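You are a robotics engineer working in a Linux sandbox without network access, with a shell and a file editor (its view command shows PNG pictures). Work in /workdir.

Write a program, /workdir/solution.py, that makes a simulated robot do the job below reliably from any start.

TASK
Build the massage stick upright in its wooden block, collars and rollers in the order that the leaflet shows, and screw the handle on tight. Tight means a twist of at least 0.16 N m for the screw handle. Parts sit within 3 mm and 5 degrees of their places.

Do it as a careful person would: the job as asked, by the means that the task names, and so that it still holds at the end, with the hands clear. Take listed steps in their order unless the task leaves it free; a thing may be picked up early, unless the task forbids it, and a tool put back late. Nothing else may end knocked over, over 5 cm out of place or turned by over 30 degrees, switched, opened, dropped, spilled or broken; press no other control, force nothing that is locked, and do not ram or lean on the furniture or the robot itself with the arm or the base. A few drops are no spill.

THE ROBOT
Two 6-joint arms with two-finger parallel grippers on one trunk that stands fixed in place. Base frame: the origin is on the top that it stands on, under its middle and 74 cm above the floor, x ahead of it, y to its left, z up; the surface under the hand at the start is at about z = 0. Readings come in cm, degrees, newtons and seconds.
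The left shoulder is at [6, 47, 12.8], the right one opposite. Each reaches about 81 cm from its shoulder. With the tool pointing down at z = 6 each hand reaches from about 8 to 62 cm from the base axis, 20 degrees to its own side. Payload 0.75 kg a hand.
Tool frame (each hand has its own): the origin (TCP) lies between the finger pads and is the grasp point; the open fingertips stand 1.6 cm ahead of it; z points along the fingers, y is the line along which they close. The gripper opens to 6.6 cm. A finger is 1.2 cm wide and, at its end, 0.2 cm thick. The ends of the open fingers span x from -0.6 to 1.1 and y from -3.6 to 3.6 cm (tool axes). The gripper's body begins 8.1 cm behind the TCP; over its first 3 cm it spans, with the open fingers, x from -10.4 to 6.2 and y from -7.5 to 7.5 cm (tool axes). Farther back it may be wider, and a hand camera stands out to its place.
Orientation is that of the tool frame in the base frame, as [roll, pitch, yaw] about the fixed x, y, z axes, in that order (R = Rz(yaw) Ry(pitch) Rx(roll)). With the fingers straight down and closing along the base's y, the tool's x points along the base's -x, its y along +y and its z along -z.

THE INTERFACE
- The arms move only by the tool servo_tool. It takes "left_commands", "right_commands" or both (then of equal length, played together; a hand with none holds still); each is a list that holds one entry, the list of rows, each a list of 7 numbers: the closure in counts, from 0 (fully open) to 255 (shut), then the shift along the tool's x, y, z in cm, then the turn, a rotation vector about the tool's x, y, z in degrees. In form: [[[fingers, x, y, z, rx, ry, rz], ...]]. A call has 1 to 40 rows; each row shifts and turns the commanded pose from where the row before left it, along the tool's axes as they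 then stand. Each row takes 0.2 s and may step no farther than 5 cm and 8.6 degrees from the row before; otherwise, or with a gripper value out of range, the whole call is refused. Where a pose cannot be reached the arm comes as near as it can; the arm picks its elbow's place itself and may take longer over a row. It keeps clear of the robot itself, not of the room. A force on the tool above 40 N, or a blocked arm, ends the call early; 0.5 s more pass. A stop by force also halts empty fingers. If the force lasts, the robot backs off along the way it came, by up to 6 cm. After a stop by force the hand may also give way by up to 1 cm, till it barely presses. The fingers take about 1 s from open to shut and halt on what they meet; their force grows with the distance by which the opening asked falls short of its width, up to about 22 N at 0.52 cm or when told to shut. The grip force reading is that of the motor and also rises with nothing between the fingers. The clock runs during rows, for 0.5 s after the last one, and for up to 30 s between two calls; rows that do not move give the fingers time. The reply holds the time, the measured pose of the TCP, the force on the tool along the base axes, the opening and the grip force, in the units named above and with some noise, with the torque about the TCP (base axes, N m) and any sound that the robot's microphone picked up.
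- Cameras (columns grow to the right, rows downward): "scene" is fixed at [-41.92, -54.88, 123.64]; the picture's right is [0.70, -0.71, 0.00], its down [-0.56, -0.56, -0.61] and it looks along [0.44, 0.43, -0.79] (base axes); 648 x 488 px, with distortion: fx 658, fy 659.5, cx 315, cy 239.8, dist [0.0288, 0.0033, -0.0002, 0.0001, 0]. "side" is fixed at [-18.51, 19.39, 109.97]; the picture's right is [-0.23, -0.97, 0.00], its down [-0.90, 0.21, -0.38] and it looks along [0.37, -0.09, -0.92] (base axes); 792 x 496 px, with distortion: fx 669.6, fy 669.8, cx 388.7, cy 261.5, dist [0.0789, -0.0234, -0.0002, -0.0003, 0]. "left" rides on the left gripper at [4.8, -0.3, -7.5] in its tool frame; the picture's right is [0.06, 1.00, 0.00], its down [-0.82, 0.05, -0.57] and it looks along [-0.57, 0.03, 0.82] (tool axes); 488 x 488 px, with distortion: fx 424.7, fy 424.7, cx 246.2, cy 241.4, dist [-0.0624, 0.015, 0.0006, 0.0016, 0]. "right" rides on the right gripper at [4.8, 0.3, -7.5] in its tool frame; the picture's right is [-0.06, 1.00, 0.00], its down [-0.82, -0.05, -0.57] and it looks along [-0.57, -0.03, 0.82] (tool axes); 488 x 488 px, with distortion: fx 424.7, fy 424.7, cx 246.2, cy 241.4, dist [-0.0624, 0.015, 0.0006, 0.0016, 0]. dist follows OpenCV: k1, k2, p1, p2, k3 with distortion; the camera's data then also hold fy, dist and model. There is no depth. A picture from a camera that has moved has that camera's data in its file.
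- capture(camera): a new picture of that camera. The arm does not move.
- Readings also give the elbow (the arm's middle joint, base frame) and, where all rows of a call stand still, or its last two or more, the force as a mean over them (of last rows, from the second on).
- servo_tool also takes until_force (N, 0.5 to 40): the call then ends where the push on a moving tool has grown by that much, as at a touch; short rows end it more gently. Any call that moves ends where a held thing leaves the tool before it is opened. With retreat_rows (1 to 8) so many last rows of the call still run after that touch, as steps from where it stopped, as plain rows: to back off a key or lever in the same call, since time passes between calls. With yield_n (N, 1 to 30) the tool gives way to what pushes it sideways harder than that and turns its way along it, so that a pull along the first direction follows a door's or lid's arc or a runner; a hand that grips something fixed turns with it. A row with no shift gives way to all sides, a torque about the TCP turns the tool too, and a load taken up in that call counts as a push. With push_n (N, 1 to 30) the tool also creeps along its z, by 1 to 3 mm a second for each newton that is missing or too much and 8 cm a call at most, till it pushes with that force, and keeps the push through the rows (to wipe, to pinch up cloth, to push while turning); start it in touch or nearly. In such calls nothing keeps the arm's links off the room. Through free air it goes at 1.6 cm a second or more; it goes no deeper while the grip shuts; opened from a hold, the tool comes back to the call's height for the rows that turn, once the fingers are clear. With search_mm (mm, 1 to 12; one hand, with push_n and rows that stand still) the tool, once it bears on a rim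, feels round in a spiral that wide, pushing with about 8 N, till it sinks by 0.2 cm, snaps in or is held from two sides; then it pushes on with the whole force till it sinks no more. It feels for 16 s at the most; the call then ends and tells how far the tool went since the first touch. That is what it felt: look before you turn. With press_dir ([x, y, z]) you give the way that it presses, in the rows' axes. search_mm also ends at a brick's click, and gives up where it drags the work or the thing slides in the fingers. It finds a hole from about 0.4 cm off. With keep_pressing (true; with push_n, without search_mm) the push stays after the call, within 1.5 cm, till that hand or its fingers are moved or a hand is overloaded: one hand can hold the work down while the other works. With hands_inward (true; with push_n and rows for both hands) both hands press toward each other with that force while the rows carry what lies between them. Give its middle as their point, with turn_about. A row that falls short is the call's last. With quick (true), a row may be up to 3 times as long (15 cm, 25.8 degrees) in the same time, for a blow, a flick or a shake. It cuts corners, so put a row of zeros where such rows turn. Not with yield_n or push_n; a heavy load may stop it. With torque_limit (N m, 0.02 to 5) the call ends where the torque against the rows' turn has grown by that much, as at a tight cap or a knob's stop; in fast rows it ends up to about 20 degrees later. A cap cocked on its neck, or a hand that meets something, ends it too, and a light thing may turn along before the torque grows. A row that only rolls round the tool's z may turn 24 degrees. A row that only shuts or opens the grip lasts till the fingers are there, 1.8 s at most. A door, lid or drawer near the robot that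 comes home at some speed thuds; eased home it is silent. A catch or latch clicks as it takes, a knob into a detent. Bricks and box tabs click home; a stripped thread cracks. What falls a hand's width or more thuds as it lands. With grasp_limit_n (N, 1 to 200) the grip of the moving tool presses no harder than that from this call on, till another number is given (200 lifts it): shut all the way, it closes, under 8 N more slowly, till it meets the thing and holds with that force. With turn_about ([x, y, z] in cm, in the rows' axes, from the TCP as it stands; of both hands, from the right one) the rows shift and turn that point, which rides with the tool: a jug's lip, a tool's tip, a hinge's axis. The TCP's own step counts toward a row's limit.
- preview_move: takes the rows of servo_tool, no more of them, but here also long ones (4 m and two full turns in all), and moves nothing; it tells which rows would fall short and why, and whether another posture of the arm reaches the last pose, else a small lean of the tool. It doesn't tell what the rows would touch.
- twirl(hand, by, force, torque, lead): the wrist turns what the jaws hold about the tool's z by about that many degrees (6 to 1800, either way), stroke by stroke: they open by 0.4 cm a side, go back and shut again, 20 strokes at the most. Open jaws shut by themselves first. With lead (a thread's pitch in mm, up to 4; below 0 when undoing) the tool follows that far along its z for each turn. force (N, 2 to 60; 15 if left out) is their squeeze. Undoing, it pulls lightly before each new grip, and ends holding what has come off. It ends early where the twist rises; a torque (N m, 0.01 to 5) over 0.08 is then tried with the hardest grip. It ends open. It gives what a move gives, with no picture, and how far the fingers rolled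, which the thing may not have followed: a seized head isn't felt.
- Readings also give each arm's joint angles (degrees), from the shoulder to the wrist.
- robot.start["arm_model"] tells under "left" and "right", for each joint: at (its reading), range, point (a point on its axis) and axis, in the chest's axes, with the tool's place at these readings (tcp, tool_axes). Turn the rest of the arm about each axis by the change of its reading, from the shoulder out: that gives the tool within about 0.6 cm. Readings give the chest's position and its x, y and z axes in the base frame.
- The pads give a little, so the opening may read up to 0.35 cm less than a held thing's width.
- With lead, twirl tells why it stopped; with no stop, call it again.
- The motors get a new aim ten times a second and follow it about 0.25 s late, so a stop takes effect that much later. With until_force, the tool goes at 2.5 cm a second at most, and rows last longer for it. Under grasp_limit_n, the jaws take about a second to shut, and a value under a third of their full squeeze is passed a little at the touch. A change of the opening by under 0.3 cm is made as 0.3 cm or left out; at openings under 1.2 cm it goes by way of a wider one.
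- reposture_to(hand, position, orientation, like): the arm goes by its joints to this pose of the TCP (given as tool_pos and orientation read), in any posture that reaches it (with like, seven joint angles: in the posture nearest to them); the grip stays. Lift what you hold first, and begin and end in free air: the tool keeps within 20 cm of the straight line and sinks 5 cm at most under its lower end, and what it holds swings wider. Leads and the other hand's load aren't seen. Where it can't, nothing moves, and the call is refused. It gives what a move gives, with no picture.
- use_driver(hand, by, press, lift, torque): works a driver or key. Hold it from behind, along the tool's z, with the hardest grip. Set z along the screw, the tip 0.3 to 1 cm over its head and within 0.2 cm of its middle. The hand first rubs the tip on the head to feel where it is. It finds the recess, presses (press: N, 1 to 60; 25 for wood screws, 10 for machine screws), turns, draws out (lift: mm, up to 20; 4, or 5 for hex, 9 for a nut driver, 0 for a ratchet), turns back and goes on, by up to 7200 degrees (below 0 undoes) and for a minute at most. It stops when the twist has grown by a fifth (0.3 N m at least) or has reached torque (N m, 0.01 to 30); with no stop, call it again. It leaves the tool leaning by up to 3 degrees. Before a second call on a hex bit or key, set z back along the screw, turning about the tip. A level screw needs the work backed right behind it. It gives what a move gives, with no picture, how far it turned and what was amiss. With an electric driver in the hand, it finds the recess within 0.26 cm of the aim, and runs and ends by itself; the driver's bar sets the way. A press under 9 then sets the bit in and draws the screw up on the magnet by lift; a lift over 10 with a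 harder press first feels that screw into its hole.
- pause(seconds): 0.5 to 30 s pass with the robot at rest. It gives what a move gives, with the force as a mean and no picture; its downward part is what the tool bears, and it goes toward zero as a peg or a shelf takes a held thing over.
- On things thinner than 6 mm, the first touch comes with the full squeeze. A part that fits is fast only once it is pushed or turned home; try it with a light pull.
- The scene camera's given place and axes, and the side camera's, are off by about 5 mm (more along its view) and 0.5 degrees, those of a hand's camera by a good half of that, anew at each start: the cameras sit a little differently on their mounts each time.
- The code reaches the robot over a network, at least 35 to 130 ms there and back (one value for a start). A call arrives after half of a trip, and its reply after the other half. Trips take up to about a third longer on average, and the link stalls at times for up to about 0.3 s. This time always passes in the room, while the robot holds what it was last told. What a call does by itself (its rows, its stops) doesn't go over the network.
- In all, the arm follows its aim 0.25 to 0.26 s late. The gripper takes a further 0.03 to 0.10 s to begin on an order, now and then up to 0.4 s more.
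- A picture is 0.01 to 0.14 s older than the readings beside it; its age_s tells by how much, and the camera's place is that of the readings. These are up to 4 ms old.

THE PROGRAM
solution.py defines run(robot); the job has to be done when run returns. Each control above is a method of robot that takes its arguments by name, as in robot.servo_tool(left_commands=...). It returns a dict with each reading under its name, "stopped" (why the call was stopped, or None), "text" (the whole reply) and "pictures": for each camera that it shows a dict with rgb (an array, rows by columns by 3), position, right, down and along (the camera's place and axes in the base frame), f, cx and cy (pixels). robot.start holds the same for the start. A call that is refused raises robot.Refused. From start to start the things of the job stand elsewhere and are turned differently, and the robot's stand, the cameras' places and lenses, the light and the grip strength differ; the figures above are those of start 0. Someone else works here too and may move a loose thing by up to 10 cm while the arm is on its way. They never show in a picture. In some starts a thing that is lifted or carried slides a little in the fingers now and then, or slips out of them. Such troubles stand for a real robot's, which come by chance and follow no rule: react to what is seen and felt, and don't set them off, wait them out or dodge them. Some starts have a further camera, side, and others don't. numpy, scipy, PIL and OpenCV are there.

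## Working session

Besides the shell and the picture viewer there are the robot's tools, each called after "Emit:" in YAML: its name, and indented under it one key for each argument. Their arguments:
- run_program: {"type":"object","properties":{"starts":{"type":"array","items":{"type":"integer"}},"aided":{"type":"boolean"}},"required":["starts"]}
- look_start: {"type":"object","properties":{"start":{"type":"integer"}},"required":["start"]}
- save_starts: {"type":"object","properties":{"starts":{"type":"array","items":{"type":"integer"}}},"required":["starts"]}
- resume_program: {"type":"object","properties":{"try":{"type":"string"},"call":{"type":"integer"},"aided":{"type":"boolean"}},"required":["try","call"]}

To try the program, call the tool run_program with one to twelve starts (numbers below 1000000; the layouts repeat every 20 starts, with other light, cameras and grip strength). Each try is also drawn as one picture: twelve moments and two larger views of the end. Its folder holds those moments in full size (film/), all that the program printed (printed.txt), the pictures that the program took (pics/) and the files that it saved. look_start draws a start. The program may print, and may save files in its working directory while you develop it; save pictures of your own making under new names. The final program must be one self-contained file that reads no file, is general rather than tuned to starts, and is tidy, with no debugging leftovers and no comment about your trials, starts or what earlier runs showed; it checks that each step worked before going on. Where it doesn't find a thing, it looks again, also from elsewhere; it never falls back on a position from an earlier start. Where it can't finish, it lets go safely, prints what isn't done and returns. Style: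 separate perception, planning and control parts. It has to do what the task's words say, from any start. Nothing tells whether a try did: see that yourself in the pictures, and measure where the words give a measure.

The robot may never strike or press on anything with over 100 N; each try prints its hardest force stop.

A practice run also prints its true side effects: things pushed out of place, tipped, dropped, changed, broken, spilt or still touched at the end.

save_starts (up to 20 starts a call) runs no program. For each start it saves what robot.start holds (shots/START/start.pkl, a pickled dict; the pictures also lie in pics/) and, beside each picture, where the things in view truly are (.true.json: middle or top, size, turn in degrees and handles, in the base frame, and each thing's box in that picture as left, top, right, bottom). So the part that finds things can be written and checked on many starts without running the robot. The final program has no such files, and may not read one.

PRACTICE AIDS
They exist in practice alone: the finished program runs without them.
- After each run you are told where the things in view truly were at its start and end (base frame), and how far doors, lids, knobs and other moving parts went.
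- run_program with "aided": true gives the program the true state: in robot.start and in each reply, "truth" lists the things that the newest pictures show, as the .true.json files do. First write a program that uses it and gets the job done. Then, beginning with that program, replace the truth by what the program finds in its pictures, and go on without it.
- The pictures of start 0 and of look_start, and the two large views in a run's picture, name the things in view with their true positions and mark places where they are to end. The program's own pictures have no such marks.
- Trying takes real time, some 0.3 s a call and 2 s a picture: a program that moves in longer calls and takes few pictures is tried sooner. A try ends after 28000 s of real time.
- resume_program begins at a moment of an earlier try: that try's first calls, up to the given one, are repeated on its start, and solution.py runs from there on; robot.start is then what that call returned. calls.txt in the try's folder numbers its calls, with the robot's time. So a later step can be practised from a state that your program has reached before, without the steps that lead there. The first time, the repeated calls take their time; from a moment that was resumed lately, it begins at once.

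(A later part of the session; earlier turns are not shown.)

```bash
cd /workdir && cat src/c_planning.py src/d_control.py
```

```text
# ======================================================================================
# Planning
# ======================================================================================

# Balls (x, y, z, radius) in the tool frame: one finger from its inner face, and the rest of the hand.
FINGER_BALLS = np.array([(0.5, 0.15, 0.9, 0.55), (0.3, 0.4, -0.6, 0.9), (0.1, 0.8, -2.4, 1.4), (0, 1.1, -4.6, 2.0)])
HAND_BALLS = np.array([(-8.9, 0, -11.6, 3.0), (-5.5, 0, -12.5, 2.2), (4.9, 0, -8, 1.6), (-1, 0, -12, 3.2),
                       (-0.7, 0, -16, 3.5), (0, 0, -20, 4.5)] + [(-0.5, y, -8.3, 2.2) for y in (-5.5, -2, 2, 5.5)])
APPROACH, RETREAT, CARRYING_HEIGHT = 9.0, 7.0, 8.5
# The handle in the frame of the hand that turns it.
TURNING_GRIP = Part("handle", PAD + hand_axes(0, 60)[2], hand_axes(0, 60)[2])


def from_segment(points, a, b):
    along = np.clip(np.sum((points - a) * (b - a), -1) / np.maximum(norm(b - a) ** 2, 1e-9), 0, 1)
    return norm(points - a - along[..., None] * (b - a))


def capsule(a, b, radius):
    return lambda points: from_segment(points, np.asarray(a, float), np.asarray(b, float)) - radius


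def outside(gaps):
    return norm(np.maximum(gaps, 0)) + np.minimum(gaps.max(-1), 0)


def drum(centre, radius, top):
    return lambda points: outside(np.stack([norm((points - centre) * FLAT) - radius, points[..., 2] - top], -1))


def box(frame, half):
    return lambda points: outside(np.abs((points - frame[:3, 3]) @ frame[:3, :3]) - half)


def easel(place):
    facing = about(2, place[2])
    middle, top = page_points(place, [(0, PAGE_HEIGHT / 2), (0, PAGE_HEIGHT)])
    return [box(pose(middle, facing @ about(1, -PAGE_LEAN)), (0.6, PAGE_WIDTH / 2, PAGE_HEIGHT / 2)),
            box(pose(place * FLAT - EASEL_DEPTH / 2 * facing[:, 0], facing), (EASEL_DEPTH / 2, PAGE_WIDTH / 2, 0.6)),
            box(pose(top * FLAT - 2 * facing[:, 0], facing), (3.0, PAGE_WIDTH / 2, top[2]))]


def distance(obstacles, points):
    return np.min([obstacle(points) for obstacle in obstacles], 0)


def opening(kind):
    return 2 * RADIUS[kind] + 2.0


def backed(tool, length):
    return tool @ pose([0.0, 0.0, -length])


def cheapest_route(cost, passable):
    """The nodes from node 0 to node 1 of a graph whose edges are checked only when a route takes them."""
    while True:
        before = dijkstra(cost, indices=0, return_predecessors=True)[1]
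        if before[1] < 0:
            raise NoWay("there is no free way for the arm")
        route = [1]
        while route[0]:
            route.insert(0, before[route[0]])
        blocked = [(a, b) for a, b in zip(route, route[1:]) if not passable(a, b)]
        if not blocked:
            return route
        for a, b in blocked:
            cost[a, b] = cost[b, a] = 0


class Scene:
    """What is known of the things on the table."""

    def __init__(self, shoulders):
        self.fixtures = [drum(np.zeros(3), 4.8, 6.0), capsule((0, 0, 6), (0, 0, 9), 3.6),
                         capsule((0, 0, 8), (-15, 0, 55), 2.4), capsule((-11, -5, 66), (-11, 5, 66), 8.0)]
        for shoulder in shoulders:
            self.fixtures += [drum(shoulder, 10.6, 0.8), drum(shoulder, 6.3, 9.0), drum(shoulder, 5.0, 16.0),
                              box(pose(shoulder * FLAT - [14, 0, 0]), (6.5, 5.5, 6.5))]
        self.bases = [lathe([(0, 4.8), (5, 4.8), (9, 3.6)], 16)]
        self.bases += [shoulder * FLAT + lathe(profile, 16) for shoulder in shoulders
                       for profile in ([(0, 10.6), (0.8, 10.6)], [(0, 6.3), (9, 6.3), (16, 5)])]
        self.parts, self.stack = [], []
        self.foot = self.plate = self.stud = self.leaflet = None
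        self.mapped = False

    @property
    def rod_axis(self):
        return unit(self.stud - self.foot.centre)

    @property
    def stack_top(self):
        return STACK_FOOT + sum(2 * HALF[kind] for kind in self.stack)

    def loose(self, kind):
        return [part for part in self.parts if part.kind == kind]

    def contradicts(self, part):
        return any(other.kind != part.kind or abs(other.axis @ part.axis) < 0.7
                   for other in self.parts if norm(other.centre - part.centre) < 2.0)

    def on_rod(self, height):
        return self.stud + (height - STUD_TOP) * self.rod_axis

    def stick(self):
        return [capsule(self.foot.centre, self.on_rod(STUD_TOP - 0.6), 1.0),
                capsule(self.foot.centre, self.on_rod(self.stack_top - 1.2), 2.3)]

    def obstacles(self, without=None):
        """Everything to keep clear of, without one part or without the "stick"."""
        found = list(self.fixtures)
        for part in self.parts:
            if not isinstance(without, Part) or norm(part.centre - without.centre) > 1.5:
                reach = max(HALF[part.kind] - 1.2, 0) * part.axis
                found.append(drum(part.centre, RADIUS[part.kind], part.centre[2] + part.rest) if part.upright
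                             else capsule(part.centre - reach, part.centre + reach, 2.2))
        if self.foot is not None:
            found += [box(self.plate, (PLATE_HALF, PLATE_HALF, PLATE_TOP)),
                      drum(self.foot.centre, SOCKET_RADIUS, SOCKET_TOP)] + (self.stick() if without != "stick" else [])
        return found + (easel(self.leaflet) if self.leaflet is not None else [])

    def screen(self, view):
        """The view without the robot's bases, the stick and the leaflet."""
        heights = (PLATE_TOP, SOCKET_TOP, STACK_FOOT, self.stack_top, STUD_TOP)
        stick = [np.vstack([self.on_rod(z) + lathe([(0, radius)], 12) for z in ends])
                 for radius, *ends in zip((SOCKET_RADIUS, 1.9, 2.3, 1.1), heights, heights[1:])]
        page = page_points(self.leaflet, grid((-PAGE_WIDTH / 2, PAGE_WIDTH / 2), (0, PAGE_HEIGHT)))
        return view.without(self.bases + stick + [page])

    def shows(self, view, spots):
        """For each spot of the table, whether the view shows all round it."""
        return sample(self.screen(view).clear, view.project(spots[:, None] + lathe([(0, 1.5), (0, 5)], 8))).min(1) > 0.5

    def take_in(self, view):
        """Drops the parts in whose place the view shows bare wood, and adds those that it shows."""
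        def gone(part):
            return share([view], "wood", part.centre + lathe([(0, 1.0)], 8)).mean() > 0.54

        self.parts = [part for part in self.parts if not gone(part)]
        seen = find_parts(self.screen(view))
        for part in sorted(seen, key=lambda part: part.quality):
            level = PLATE_TOP * (np.abs(carry(np.linalg.inv(self.plate), part.centre)[:2]).max() < PLATE_HALF)
            part = Part(part.kind, view.on_level(unit(part.centre - view.position), level + part.rest),
                        part.axis, part.quality)
            rivals = [other for other in self.parts if norm(other.centre - part.centre) < 2.8]
            if distance(self.fixtures, part.centre + 1.5 * UP) > 0 and all(r.quality < part.quality + 0.15 for r in rivals):
                self.parts = [other for other in self.parts if other not in rivals] + [part]
        return seen


class Planner:
    """Chooses postures and paths for an arm. An arm has a chain, a calibration, a posture and a load."""

    def __init__(self, scene, arms):
        self.scene, self.arms = scene, arms
        self.random = np.random.default_rng(0)

    @staticmethod
    def balls(arm, q, load, width=OPEN):
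        """The centres and radii of balls that cover the hand, its load and the arm, for each posture."""
        local = [HAND_BALLS] + [(FINGER_BALLS + [0, width / 2, 0, 0]) * [1, side, 1, 1] for side in (-1, 1)]
        if load is not None:
            reach = max(HALF[load.kind] - 1.2, 0)
            local += [[np.r_[load.centre + t * load.axis, RADIUS[load.kind] + 0.3] for t in np.linspace(-reach, reach, 4)]]
        local = np.vstack(local)
        elbow, wrist, tool, _ = arm.chain.links(q)
        links = [elbow + t * (wrist - elbow) for t in (0, 0.17, 0.34, 0.5, 0.67, 0.84)]
        links += [elbow + t * (arm.chain.shoulder - elbow) for t in (0.17, 0.34, 0.5)]
        hand = local[:, :3] @ np.swapaxes(tool[:, :3, :3], 1, 2) + tool[:, None, :3, 3]
        return np.hstack([hand, np.stack(links, 1)]), np.r_[local[:, 3], 6, 4.5, 4, 3.5, 3.5, 3.5, 6, 5, 4]

    def surroundings(self, arm, without=None):
        other = self.other(arm)
        centres, radii = self.balls(other, other.posture[None], other.load)
        return self.scene.obstacles(without) + [lambda points: (norm(points[..., None, :] - centres[0]) - radii).min(-1)]

    def other(self, arm):
        return self.arms[1 - self.arms.index(arm)]

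    def clearance(self, arm, q, load=None, without=None, floor=-np.inf):
        """The least gap between the arm and anything else, for each posture."""
        part = without if isinstance(without, Part) else load
        centres, radii = self.balls(arm, q, load, opening(part.kind) if part else OPEN)
        gaps = distance(self.surroundings(arm, without), centres) - radii
        heights = centres[..., 2] - radii
        table = np.minimum(heights[:, :len(HAND_BALLS)].min(1), heights[:, :-3].min(1) - floor)
        elbow, wrist = centres[:, -9], centres[:, 5]
        upper_arm = from_segment(centres[:, :-9], arm.chain.shoulder, elbow[:, None]) - radii[:-9] - 2.5
        forearm = 2 * (from_segment(centres[:, 0], elbow, wrist) - 5.8)
        return np.min([gaps.min(1), table, upper_arm.min(1), forearm], 0)

    def ranked(self, arm, options, load=None, without=None, least=0.4, spare=4.0):
        """Of the options (lists of tool poses), those the arm can take up, as (merit, option), the best first."""
        fit = []
        for option in options:
            q = np.array([arm.chain.solve(tool) for tool in option])
            slack = arm.chain.slack(arm.calibration.read(q))
            if slack > spare and np.abs(np.diff(q, axis=0)).max(initial=0) < 100:
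                gap = self.clearance(arm, q, load, without).min()
                if gap > least:
                    effort = np.abs(q[0] - arm.posture).max() / 400 + np.abs(q[:, 3]).max() / 300
                    fit.append((1.5 * np.sqrt(min(gap, 4.0)) + min(slack, 24) / 12 - effort, option))
        return best_first(fit)

    def waypoints(self, arm, start, goal):
        """Postures by which a path may go; with a load also ones that keep it level, low or as high as an end."""
        chain = arm.chain
        ends = chain.tool(np.array([start, goal]))
        between = start + self.random.random((200, 1)) * (goal - start)
        between += self.random.normal(size=between.shape) * [22, 22, 25, 15, 18, 25]
        tools = [shifted(end, rise * UP) for end in ends for rise in (4, 9, 16, 26)]
        low, high = sorted(ends, key=lambda end: end[2, 3])
        for tool in chain.tool(between[:150]) if arm.load else ():
            axes = about(2, heading(tool[:3, 1]) - heading(low[:3, 1])) @ low[:3, :3]
            tools += [pose(tool[:3, 3] * FLAT + height * UP, axes) for height in (CARRYING_HEIGHT, high[2, 3])]
        return np.vstack([between] + [np.r_[q[0], -25, 100, q[3:]] for q in (start, goal)] + list(map(chain.solve, tools)))

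    def path(self, arm, goal):
        """The corners of a free path in joint space. A load is kept low and over the middle of the table."""
        chain, ends = arm.chain, np.array([arm.posture, goal])
        floor = 0.0 if self.scene.mapped else STUD_TOP
        levers = np.radians([40, 45, 35, 15, 18, 6])
        end_gaps = self.clearance(arm, ends, arm.load, floor=floor) - 0.3

        def free(q):
            wanted = np.minimum(3.0, (end_gaps + 0.15 * norm((q[:, None] - ends) * levers)).min(1))
            ahead = chain.tool(q)[:, 0, 3]
            return (self.clearance(arm, q, arm.load, floor=floor) > wanted) & (ahead < 52) & (ahead > -14)

        nodes = self.waypoints(arm, *ends)
        nodes = np.vstack([ends, nodes[free(nodes) & [chain.slack(q) > 8 for q in nodes]]])
        length = norm((nodes[:, None] - nodes) * levers) + 3.0
        x, _, z = chain.tool(nodes)[:, :3, 3].T
        hazard = 1 + 0.045 * bool(arm.load) * np.maximum(z - CARRYING_HEIGHT, 1) * np.maximum(np.abs(x - 21), 6)
        cost = length * (hazard[:, None] + hazard)
        return nodes[cheapest_route(cost, lambda a, b: free(np.linspace(nodes[a], nodes[b], int(length[a, b] / 1.5))).all())]

    def lookouts(self, arm, point, length, dips, azimuths=range(0, 360, 10)):
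        """Tool poses from which the hand's camera has the point in plain sight, the best first."""
        obstacles, options = self.surroundings(arm), []
        for dip, azimuth in grid(dips, azimuths):
            axes = about(2, azimuth - 90) @ about(0, -90 - dip)
            eye = point - length * axes[:, 2]
            if distance(obstacles, np.linspace(eye, point - 5 * axes[:, 2], 14)).min() > 0.5:
                cameras = [pose(eye, axes @ about(2, roll)) for roll in (0, 180)]
                options += [[camera @ np.linalg.inv(arm.calibration.mount)] for camera in cameras]
        return [option[0] for _, option in self.ranked(arm, options, arm.load, least=3.0)]

    def search_spots(self):
        """Spots that cover as much of the table as the hands can reach."""
        spots = grid(range(-9, 58, 6), range(-60, 61, 6), [1]) + self.random.uniform(-3, 3, 3) * FLAT
        reach = np.min([norm((spots - arm.chain.shoulder) * FLAT) for arm in self.arms], 0)
        return spots[(distance(self.scene.obstacles(), spots) > 0) & (reach < 64)]

    def grasps(self, arm, part, for_mounting=True):
        """Ways to take a part, as (merit, pose). For mounting, the camera gets to look down its axis."""
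        handle = part.kind == "handle"
        if part.upright:
            azimuths, tilts, leans, places = range(0, 360, 10), [60] if handle else [36, 26], [0], [-1]
        else:
            azimuths = heading(part.axis) + grid((0, 180), (0, -9, 9)).sum(1)
            tilts, leans, places = [-30], range(-24, 25, 12), [-1]
        if not for_mounting:
            tilts, leans, places = [60] if handle and part.upright else range(-45, 46, 15), {*leans, -12, 12}, [-1, -2.7, 2.7]
        tips, options = np.vstack([finger[:2] for finger in fingers(opening(part.kind))]), []
        for azimuth, tilt, lean, place in grid(azimuths, tilts, leans, places if handle else [0]):
            axes = rotation(lean * towards(azimuth)) @ hand_axes(azimuth, tilt)
            tool = pose(part.centre + place * part.axis - axes @ PAD, axes)
            low = carry(tool, tips)[:, 2].min() - (part.centre[2] - part.rest)
            tool = backed(tool, max(0.3 - low, 0) / -axes[2, 2])
            options.append([backed(tool, APPROACH), backed(tool, 3.0), shifted(tool, 5 * UP), tool])
        return best_first((merit - 8 * abs(tool[:3, 1] @ part.axis) - 4 * abs(tool[2, 1]), tool) for merit, (*_, tool)
                          in self.ranked(arm, options, without=part, least=0.4 if for_mounting else 0.1))

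    def over_rod(self, load, azimuth, height):
        """The tool pose that holds the load in line with the rod, its mouth at that height."""
        ahead = unit(UP - load.axis[2] * load.axis)
        axes = swing(UP, self.scene.rod_axis) @ about(2, azimuth) @ [ahead, np.cross(load.axis, ahead), load.axis]
        return pose(self.scene.on_rod(height) - axes @ load.mouth, axes)

    def above_stud(self, arm, azimuth):
        """The tool pose in which the camera looks straight down the rod, past any load."""
        axes = hand_axes(azimuth, 55)
        return pose(self.scene.stud + 14.5 * UP - axes @ arm.calibration.mount[:3, 3], axes)

    def mountings(self, arm, load):
        """Azimuths from which the load can go on the rod, as (merit, azimuth); the handle needs room to turn."""
        tilt, leeway = (60, 14) if load.kind == "handle" else (30, 48)
        if load.axis @ hand_axes(0, tilt)[2] < np.cos(np.radians(leeway)) or norm(load.centre - PAD) > 2.5:
            return []
        options = []
        for azimuth in heading(self.scene.stud - arm.chain.shoulder) + np.arange(-90, 91, 5):
            turns = (0, 20, 40) if load.kind == "handle" else (0,)
            options.append([self.above_stud(arm, azimuth), self.over_rod(load, azimuth, STUD_TOP + 3)]
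                           + [backed(self.over_rod(load, azimuth, STUD_TOP - 2), RETREAT)]
                           + [self.over_rod(load, azimuth - turn, STUD_TOP - 2) for turn in turns])
        return [(merit, heading(option[0][:3, 2])) for merit, option in self.ranked(arm, options, load, "stick", 1.5)]

    def fetchings(self, parts):
        """The ways to bring one of the parts straight to the rod, as (merit, arm, part, grasp)."""
        found = []
        for arm, part in itertools.product(self.arms, parts):
            best = {}
            for merit, grasp in self.grasps(arm, part):
                load = gripped(part, grasp)
                slant = tuple(load.axis.round(1))
                if slant not in best:
                    best[slant] = self.mountings(arm, load)[:1]
                found += [(merit + 0.5 * ease, arm, part, grasp) for ease, _ in best[slant]]
        return best_first(found)

    def set_downs(self, arm, load):
        """Tool poses that lay the load on the table, as flat as the hand can, where it is easy to fetch."""
        def hanging(tilt):
            return load.moved(pose(np.zeros(3), hand_axes(0, tilt)))

        lying = load.kind == "handle"
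        tilt = (min if lying else max)(range(-44, 37, 2), key=lambda tilt: abs(hanging(tilt).axis[2]))
        low = min(surface(hanging(tilt))[:, 2].min(), (FINGER[:2] @ hand_axes(0, tilt)[2]).min() - 0.2)
        level = pose(-hanging(tilt).centre * FLAT - low * UP, hand_axes(0, tilt))
        spots = grid(np.arange(8, 38, 3), np.arange(-30, 31, 3), [0])
        room = np.minimum(distance(self.scene.obstacles(), spots), 9) - 0.04 * norm(spots - [24, 0, 0])
        for spot in spots[np.argsort(-room)[:40:2]]:
            tools = [pose(spot, about(2, turn)) @ level for turn in range(0, 360, 30)]
            for _, (_, tool) in self.ranked(arm, [[shifted(tool, 6 * UP), tool] for tool in tools], load, least=1.5):
                if any(way[0] > 6 for way in self.fetchings([load.moved(tool).settled()])):
                    yield tool

    def stroke(self, arm, load, azimuth):
        """The widest range of azimuths round the given one through which the hand can turn the handle."""
        def end(step):
            reached = azimuth
            while abs(reached - azimuth) < 100 and self.ranked(
                    arm, [[self.over_rod(load, a, STUD_TOP - 1) for a in (reached, reached + 2 * step)]],
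                    without="stick", least=2.0):
                reached += step
            return reached

        first, last = end(4), end(-4)
        spare = max(first - last - 100, 0) / 2
        return first - spare, last + spare

    def holds(self, arm):
        """Ways to hold the rod's own handle from the side, each as a pose before it and the pose at it."""
        options = []
        for azimuth, tilt in grid(range(0, 360, 10), (-75, -62)):
            tool = backed(pose(self.scene.foot.centre - 0.4 * UP, hand_axes(azimuth, tilt)), 0.2)
            options.append([backed(tool, RETREAT), tool])
        return [option for _, option in self.ranked(arm, options, without="stick", least=0.3)]


def as_load(part, tool):
    """The part in the tool's frame; a ring's axis is taken to point to the camera's side."""
    load = part.moved(np.linalg.inv(tool))
    if load.kind != "handle" and load.axis @ [1, 0, -1] < 0:
        load.axis = -load.axis
    return load


def gripped(part, tool):
    """The load as the closing fingers square it up."""
    load = as_load(part, tool)
    return Part(load.kind, load.centre * [1, 0, 1], unit(load.axis * [1, 0, 1]))


# ======================================================================================
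# Control
# ======================================================================================

SHUT = 255


def closure_for(width):
    return round(SHUT * (1 - width / OPEN))


def camera_pose(picture):
    axes = np.column_stack([picture[name] for name in ("right", "down", "along")])
    return pose(picture["position"], Rotation.from_matrix(axes).as_matrix())


class Link:
    """The robot and its newest readings."""

    def __init__(self, robot):
        self.robot, self.reply = robot, robot.start

    def ask(self, control, **arguments):
        try:
            return getattr(self.robot, control)(**arguments)
        except self.robot.Refused as refusal:
            raise Setback(f"a call was refused: {refusal}") from refusal

    def move(self, **arguments):
        self.reply = self.ask("servo_tool", **arguments)
        return self.reply["stopped"]


class Arm:
    """One arm, moved by where its tool truly is. Every move is told as a step from the measured pose."""

    def __init__(self, link, side):
        self.link, self.side = link, side
        self.chain = Chain(link.reply["arm_model"][side], link.reply["chest position"])
        self.calibration = Calibration(self.chain, np.linalg.inv(self.measured) @ camera_pose(self.picture()))
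        self.closure, self.load, self.wood = 0, None, None

    def reading(self, name):
        return np.array(self.link.reply[f"{self.side}_{name}"], float)

    @property
    def measured(self):
        return pose(self.reading("tool_pos"), Rotation.from_euler("xyz", self.reading("orientation"), True).as_matrix())

    @property
    def posture(self):
        return self.calibration.true(self.chain.solve(self.measured))

    @property
    def tool(self):
        return self.chain.tool(self.posture)

    def picture(self):
        return self.link.ask("capture", camera=self.side)["pictures"][self.side]

    def read_at(self, picture):
        return self.chain.solve(camera_pose(picture) @ np.linalg.inv(self.calibration.nominal))

    def view(self, picture, past_load=True):
        view = View(picture, self.calibration.camera(self.read_at(picture)), self.wood)
        view.tool = view.frame @ np.linalg.inv(self.calibration.mount)
        for finger in fingers(self.reading("grip_width") + 0.1 * (self.closure == SHUT)):
            view.hide(carry(view.tool, finger))
        if self.load and past_load:
            view.hide(surface(self.load.moved(view.tool)))
        seen_view(view)  #D
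        return view

    def commands(self, postures):
        tools = [self.measured] + list(self.chain.tool(self.calibration.read(np.array(postures))))
        steps = [np.linalg.inv(a) @ b for a, b in zip(tools, tools[1:])]
        return [[self.closure] + np.r_[step[:3, 3], rotation_vector(step[:3, :3])].round(3).tolist() for step in steps]

    def play(self, postures, **options):
        """Runs through the postures, one a row. Gives why the arm was stopped, or None."""
        rows = self.commands(postures)
        for first in range(0, len(rows), 40):
            if stopped := self.link.move(**{f"{self.side}_commands": [rows[first:first + 40]]}, **options):
                return stopped
        return None

    def admits(self, tool):
        """Whether the robot, which keeps well clear of its own body, lets the hand come down to that pose."""
        inner = shifted(tool, 0.4 * unit((self.chain.shoulder - tool[:3, 3]) * FLAT))
        way = [*np.linspace(self.posture, self.chain.solve(backed(tool, APPROACH)), 4)[1:], self.chain.solve(inner)]
        text = self.link.ask("preview_move", **{f"{self.side}_commands": [self.commands(way)]})["text"]
        log('    admits', tool[:3, 3], tool[2, :3], text[:200].replace('short by', 'off'))  #D
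        return not ("body" in text and "no clear posture" in text)

    def rows(self, posture_at, step, turn):
        """Postures along a way from 0 to 1, so close that no row shifts or turns the tool too far."""
        count = 1
        while True:
            postures = np.array([posture_at(t) for t in np.linspace(0, 1, count + 1)])
            tools = self.chain.tool(postures)
            turns = norm(rotation_vector(np.swapaxes(tools[:-1, :3, :3], 1, 2) @ tools[1:, :3, :3]))
            excess = max(norm(np.diff(tools[:, :3, 3], axis=0)).max() / step, turns.max() / turn)
            if excess <= 1:
                return list(postures[1:])
            count = int(count * excess) + 1

    def sweep(self, corners):
        """Runs through the corners of a path in joint space, and a little way back if it is stopped."""
        postures = [q for a, b in zip(corners, corners[1:]) for q in self.rows(lambda t: a + t * (b - a), 3.0, 7.5)]
        stopped = self.play(postures)
        if stopped:
            passed = [corners[0]] + postures[:np.argmin(norm(postures - self.posture))]
            self.play(self.rows(lambda t: self.posture + t * (passed[-2:][0] - self.posture), 2.0, 6.0))
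        self.expect_free(stopped)

    def rise(self, height):
        """Leans back till the hand is that high."""
        goal = self.posture
        while self.chain.tool(goal)[2, 3] < height and goal[1] > -45:
            goal = goal - [0, 1, 0.3 * np.sign(goal[2] - 50), 0, 0.5 * np.sign(goal[4] - 100), 0]
        self.sweep([self.posture, goal])

    def straight(self, goal, step):
        start = self.tool
        shift, turn = goal[:3, 3] - start[:3, 3], rotation_vector(goal[:3, :3] @ start[:3, :3].T)
        return self.rows(lambda t: self.chain.solve(pose(start[:3, 3] + t * shift, rotation(t * turn) @ start[:3, :3])),
                         step, 6.0)

    def line(self, goal):
        self.expect_free(self.play(self.straight(goal, 2.0)))

    def arc(self, goal, centre, pace, **options):
        """Swings to the pose round an upright axis through the centre."""
        start = self.tool
        turn = rotation_vector(goal[:3, :3] @ start[:3, :3].T)
        drift = goal[:3, 3] - pivoted(start, rotation(turn), centre)[:3, 3]
        return self.play(self.rows(
            lambda t: self.chain.solve(shifted(pivoted(start, rotation(t * turn), centre), t * drift)), 2.0, pace), **options)

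    def expect_free(self, stopped):
        if stopped:
            raise Setback(f"the {self.side} arm was stopped: {stopped}")

    def miss(self, goal):
        return goal[:3, 3] - self.tool[:3, 3]

    def settle(self, goal, tolerance, tries=4):
        """Goes to the pose and steps on by what is missing, as the joints' friction holds the arm back."""
        for _ in range(tries):
            if norm(self.miss(goal)) < tolerance and norm(rotation_vector(goal[:3, :3].T @ self.tool[:3, :3])) < 2:
                break
            self.line(goal)
            log('      settle', self.miss(goal), self.chain.solve(goal) - self.posture)  #D

    def creep(self, goal, way, step, patience=1.3):
        """Closes in on the pose in short steps along a line. Gives how far short of it the arm was held up."""
        lag, stopped = 0.0, None
        while (left := self.miss(goal) @ way) > 0.08 and lag < patience and not stopped:
            stride, aside = min(step, left + 0.04), self.miss(goal) - left * way
            stopped = self.play(self.straight(shifted(goal, (stride - left) * way - 0.35 * aside), 0.3))
            lag = max(lag + stride - (left - self.miss(goal) @ way), 0)
            log('      creep', self.miss(goal) - (self.miss(goal) @ way) * way, round(self.miss(goal) @ way, 2), 'lag', round(lag, 2), self.reading('force'))  #D
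        return left

    def grip(self, closure, **options):
        self.closure = closure
        self.play([self.posture] * 3, **options)
        return self.reading("grip_width")

    def grips(self, kind):
        widest = 2 * max(RADIUS[kind], FLANGE * (kind == "handle"))
        return self.closure == SHUT and 2 * RADIUS[kind] - 0.7 < self.reading("grip_width") < widest + 0.25
```

```bash
cd /workdir && sed -n 1,270p src/e_task.py
```

```text
# ======================================================================================
# The job
# ======================================================================================

# Where the right hand looks over the table from, as x, y, azimuth and tilt; the left mirrors it.
SURVEY = [(26, -32, 5, 35), (18, -26, -10, 60), (18, -14, 20, 65), (14, -10, 60, 25), (22, -2, 100, 50),
          (26, -12, 140, 20), (9, -6, 120, 35), (9, -26, 150, 30), (12, -18, 200, 10)]
SURVEY_HEIGHT = 36.0


# Twists in N m, as both wrists feel them: the handle begins to bear, is tight if that lasts, is surely tight.
BEARING, LASTING, TIGHT = 0.13, 0.21, 0.32


class Job:
    """The steps of the job. Each one names the step to go on with as soon as it cannot be repeated."""

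    def __init__(self, robot):
        link = Link(robot)
        self.arms = [Arm(link, side) for side in ("left", "right")]
        self.scene = Scene([arm.chain.shoulder for arm in self.arms])
        self.planner = Planner(self.scene, self.arms)
        self.step, self.arm = self.survey, self.arms[0]
        self.order, self.failures = [], []
        self.tours = self.line_ups = self.azimuth = self.turned = self.small_steps = 0
        self.threaded = self.tight = False
        self.idle_torques, self.twists = [], []

    @property
    def helper(self):
        return self.planner.other(self.arm)

    @property
    def missing(self):
        return self.order[len(self.scene.stack):]

    @property
    def mount(self):
        return self.seat_handle if self.missing == ["handle"] else self.thread

    # ---------------------------------------------------------------- getting about

    def nearest_first(self, point):
        return sorted(self.arms, key=lambda arm: norm(arm.chain.shoulder - point))

    def at_stud(self, arm):
        if not arm.load:
            return False
        offset = arm.load.moved(arm.tool).mouth - self.scene.stud
        return norm(offset * FLAT) < 1.5 and offset[2] < 2.2

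    def lift_off(self, arm):
        """Takes a load that is on the rod's tip, or just over it, straight up and clear."""
        for _ in range(4):
            if self.at_stud(arm):
                arm.line(shifted(arm.tool, 3 * UP))

    def travel(self, arm, goal):
        for _ in range(2):
            arm.sweep(self.planner.path(arm, arm.chain.solve(goal)))
            log('    travel', arm.side, goal[:3, 3], arm.chain.solve(goal).round(), 'miss', arm.miss(goal))  #D
            if norm(arm.miss(goal)) < 3.0:
                return
        raise Setback(f"the {arm.side} arm did not get where it was sent")

    def park(self, arm):
        posture = np.array([-30 * np.sign(arm.chain.shoulder[1]), -22, 85, 0, 100, 0.0])
        if np.abs(arm.posture - posture).max() > 8:
            self.travel(arm, arm.chain.tool(posture))

    # ---------------------------------------------------------------- looking

    def look(self, arm):
        picture = arm.picture()
        view = arm.view(picture)
        parts = self.scene.take_in(view)
        arm.calibration.note(arm.read_at(picture), view, parts)
        return view

    def tour(self):
        """Pictures of the whole table, taken from above everything on it, from other places each time."""
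        pictures, shift = [], (0, 2, -2, 4)[self.tours % 4]
        self.tours, self.scene.mapped = self.tours + 1, False
        for arm in self.arms:
            self.park(self.planner.other(arm))
            side, height = -np.sign(arm.chain.shoulder[1]), SURVEY_HEIGHT + 2 * bool(arm.load)
            for x, y, azimuth, tilt in SURVEY:
                tool = pose([x + shift, side * y, height], hand_axes(side * (azimuth + 3 * shift), tilt))
                if self.planner.ranked(arm, [[tool]], arm.load, spare=1.0):
                    self.travel(arm, tool)
                    pictures.append((arm, arm.picture()))
        return pictures

    def calibrate(self, pictures):
        for arm in self.arms:
            own = [picture for taker, picture in pictures if taker is arm]
            arm.wood = wood_colour(own)
            views = [arm.view(picture) for picture in own]
            arm.calibration.set_tips(views[0].rays(find_fingertips(views)) @ views[0].frame[:3, :3])
            for picture in own:
                view = arm.view(picture)
                arm.calibration.note(arm.read_at(picture), view, find_parts(view, RINGS, 0.15))
        calibrate([arm.calibration for arm in self.arms], (0, 4, 2.5, 1.2))

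    def map_out(self, views):
        scene, spots = self.scene, grid(np.arange(-5, 50, 0.8), np.arange(-45, 45, 0.8), [0])
        foot = find_foot(views, spots[distance(scene.fixtures + easel(scene.leaflet), spots) > 4], scene.stack_top)
        if foot is None:
            raise Setback("the block is not in sight")
        scene.foot, scene.plate, scene.stud = foot, find_plate(views, foot), foot.centre * FLAT + STUD_TOP * UP
        scene.parts, scene.mapped = [], True
        for view in views:
            scene.take_in(view)
        check_scene(scene)  #D

    def survey(self):
        for arm in self.arms:
            arm.rise(SURVEY_HEIGHT)
        pictures = self.tour()
        self.calibrate(pictures)
        views = [arm.view(picture) for arm, picture in pictures]
        self.scene.leaflet = find_leaflet(views, grid(range(10, 60, 3), range(-51, 52, 3), range(120, 241, 10)))
        if self.scene.leaflet is None:
            raise Setback("the leaflet is not in sight")
        self.map_out(views)
        self.order, self.step = self.read_order(views), self.thread
        log('ORDER', ''.join(k[0] for k in self.order))  #D

    def resurvey(self):
        self.map_out([arm.view(picture) for arm, picture in self.tour()])
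        self.step = self.mount

    def read_order(self, views):
        """Reads the leaflet's panels, and goes closer to those that have not been seen well."""
        scene, eyes = self.scene, []
        for _ in range(12):
            place = scene.leaflet
            rollers = [read_roller(views, place, middle) for middle in ROLLER_PANELS]
            wanted = [DISC] if disc_merit(views, place) < 0.35 else ROLLER_PANELS[[not kind for kind in rollers]]
            if not len(wanted):
                return ["collar"] + rollers + ["collar", "handle"]
            point, azimuths = page_points(place, wanted)[0], place[2] + np.arange(140, 221, 20)
            lookouts = [(arm, tool) for arm in self.nearest_first(point)
                        for tool in self.planner.lookouts(arm, point, 36, (35, 55), azimuths)
                        if all(norm(tool[:3, 3] - eye) > 3 for eye in eyes)]
            for arm, tool in lookouts[:1]:
                eyes.append(tool[:3, 3])
                self.travel(arm, tool)
                views.append(self.look(arm))
                better = find_leaflet(views, place + grid(range(-4, 5, 2), range(-12, 13, 2), (-6, 0, 6)))
                scene.leaflet = place if better is None else better
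        raise Setback("the leaflet could not be read")

    def watch(self, arm, point, length, dips):
        """Views of a point from up to three sides, each taken only when it is asked for."""
        eyes = []
        for tool in self.planner.lookouts(arm, point, length, dips):
            eye = carry(tool, arm.calibration.mount[:3, 3])
            if len(eyes) < 3 and all(norm(eye - other) > 5 for other in eyes):
                eyes.append(eye)
                with suppress(NoWay):
                    self.travel(arm, tool)
                    yield self.look(arm)

    def search(self):
        """Looks over the table, outwards from the working hand, till every part that is missing is known."""
        scene, spots = self.scene, self.planner.search_spots()
        spots = spots[np.argsort(norm(spots - self.arm.tool[:3, 3]))]
        while len(spots) and any(len(scene.loose(kind)) < self.missing.count(kind) for kind in self.missing):
            views = (view for arm in self.nearest_first(spots[0]) for view in self.watch(arm, spots[0], 40, (55, 75)))
            view = next(views, None)
            log('  search', spots[0], len(spots), [part.kind for part in scene.parts])  #D
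            spots = spots[1:][~scene.shows(view, spots)[1:]] if view else spots[1:]

    # ---------------------------------------------------------------- taking a part

    def pick(self, arm, part, grasp):
        self.arm = arm
        self.failures.append(grasp)
        self.travel(arm, backed(grasp, APPROACH))
        for standoff in (APPROACH, 3.0):
            arm.settle(backed(grasp, standoff), 0.15 * standoff)
            view = self.look(arm)
            fit = fit_part(view, part, UP)
            centre = view.on_level(unit(fit.centre - view.position), part.centre[2])
            log('    pick', fit, centre - part.centre)  #D
            if fit.quality < 0.6 or norm(centre - part.centre) > 1.2 or norm(fit.centre - centre) > 1.5:
                self.scene.parts = [other for other in self.scene.parts if other is not part]
                raise Setback(f"the {part.kind} is no longer where it was")
            if standoff == APPROACH and self.scene.contradicts(part):
                raise Setback(f"the {part.kind} does not lie as it seemed to")
            grasp = shifted(pivoted(grasp, swing(part.axis * FLAT, fit.axis * FLAT), part.centre), centre - part.centre)
            part = Part(part.kind, centre, fit.axis)
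            if not self.planner.ranked(arm, [[backed(grasp, 3.0), grasp]], without=part, least=0.0, spare=1.0):
                raise Setback(f"there is no room to take the {part.kind} that way")
        arm.closure = closure_for(opening(part.kind))
        if arm.creep(grasp, grasp[:3, 2], 0.7, 2.5) < 0.6:
            arm.grip(SHUT)
        log('    grip', arm.reading('grip_width'))  #D
        if not arm.grips(part.kind):
            arm.grip(0)
            arm.line(backed(arm.tool, APPROACH))
            self.look(arm)
            raise Setback(f"the fingers missed the {part.kind}")
        self.failures.pop()
        self.scene.parts = [other for other in self.scene.parts if norm(other.centre - part.centre) > 2.0]
        arm.load = gripped(part, arm.tool)
        arm.line(shifted(arm.tool, 6 * UP))

    def put_down(self, arm):
        tool = next(filter(self.untried, self.planner.set_downs(arm, arm.load)), None)
        if tool is None:
            raise Setback(f"there is no room to put the {arm.load.kind} down")
        self.failures.append(tool)
        self.travel(arm, shifted(tool, 6 * UP))
        arm.settle(shifted(tool, 2.5 * UP), 0.5)
        arm.creep(tool, -UP, 0.5)
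        self.failures.pop()
        self.scene.parts.append(arm.load.moved(tool).settled())
        self.release(arm)
        self.look(arm)

    @staticmethod
    def release(arm):
        arm.grip(0)
        arm.load = None
        arm.line(backed(arm.tool, RETREAT))

    def untried(self, tool):
        return all(np.abs((tool - other) * [5, 5, 5, 1]).max() > 1.2 for other in self.failures)

    def fetch(self, kind):
        """Gets a part of that kind into a hand that can mount it. One that lies badly is laid better first."""
        for _ in range(2):
            for _, arm, part, grasp in self.planner.fetchings(self.scene.loose(kind)):
                if self.untried(grasp) and arm.admits(grasp):
                    log('  fetch', arm.side, part, _)  #D
                    self.pick(arm, part, grasp)
                    return
            for arm in self.arms:
                self.park(arm)
        ways = [(merit, arm, part, grasp) for arm in self.arms for part in self.scene.loose(kind)
                for merit, grasp in self.planner.grasps(arm, part, for_mounting=False)]
        for _, arm, part, grasp in best_first(ways):
            if self.untried(grasp) and arm.admits(grasp):
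                self.pick(arm, part, grasp)
                self.put_down(arm)
                raise Setback(f"the {kind} had to be laid elsewhere")
        self.failures = []
        raise Setback(f"no {kind} is in sight and in reach")

    def take_next(self):
        """Gets the next part into a hand. One that has failed to go on a few times is taken afresh."""
        if self.arm.load and (self.line_ups >= 3 or not self.planner.mountings(self.arm, self.arm.load)):
            self.put_down(self.arm)
        if not self.arm.load:
            self.line_ups = 0
            self.search()
            self.fetch(self.missing[0])

    # ---------------------------------------------------------------- the rings

    def check_load(self, picture):
        """Measures where the load sits in the fingers."""
        arm, view = self.arm, self.arm.view(picture, past_load=False)
        load = arm.load.moved(view.tool)
        fit = fit_load(view, load)
        log('    load', fit.moved(np.linalg.inv(view.tool)), 'was', arm.load.centre, truth_error(fit))  #D
```

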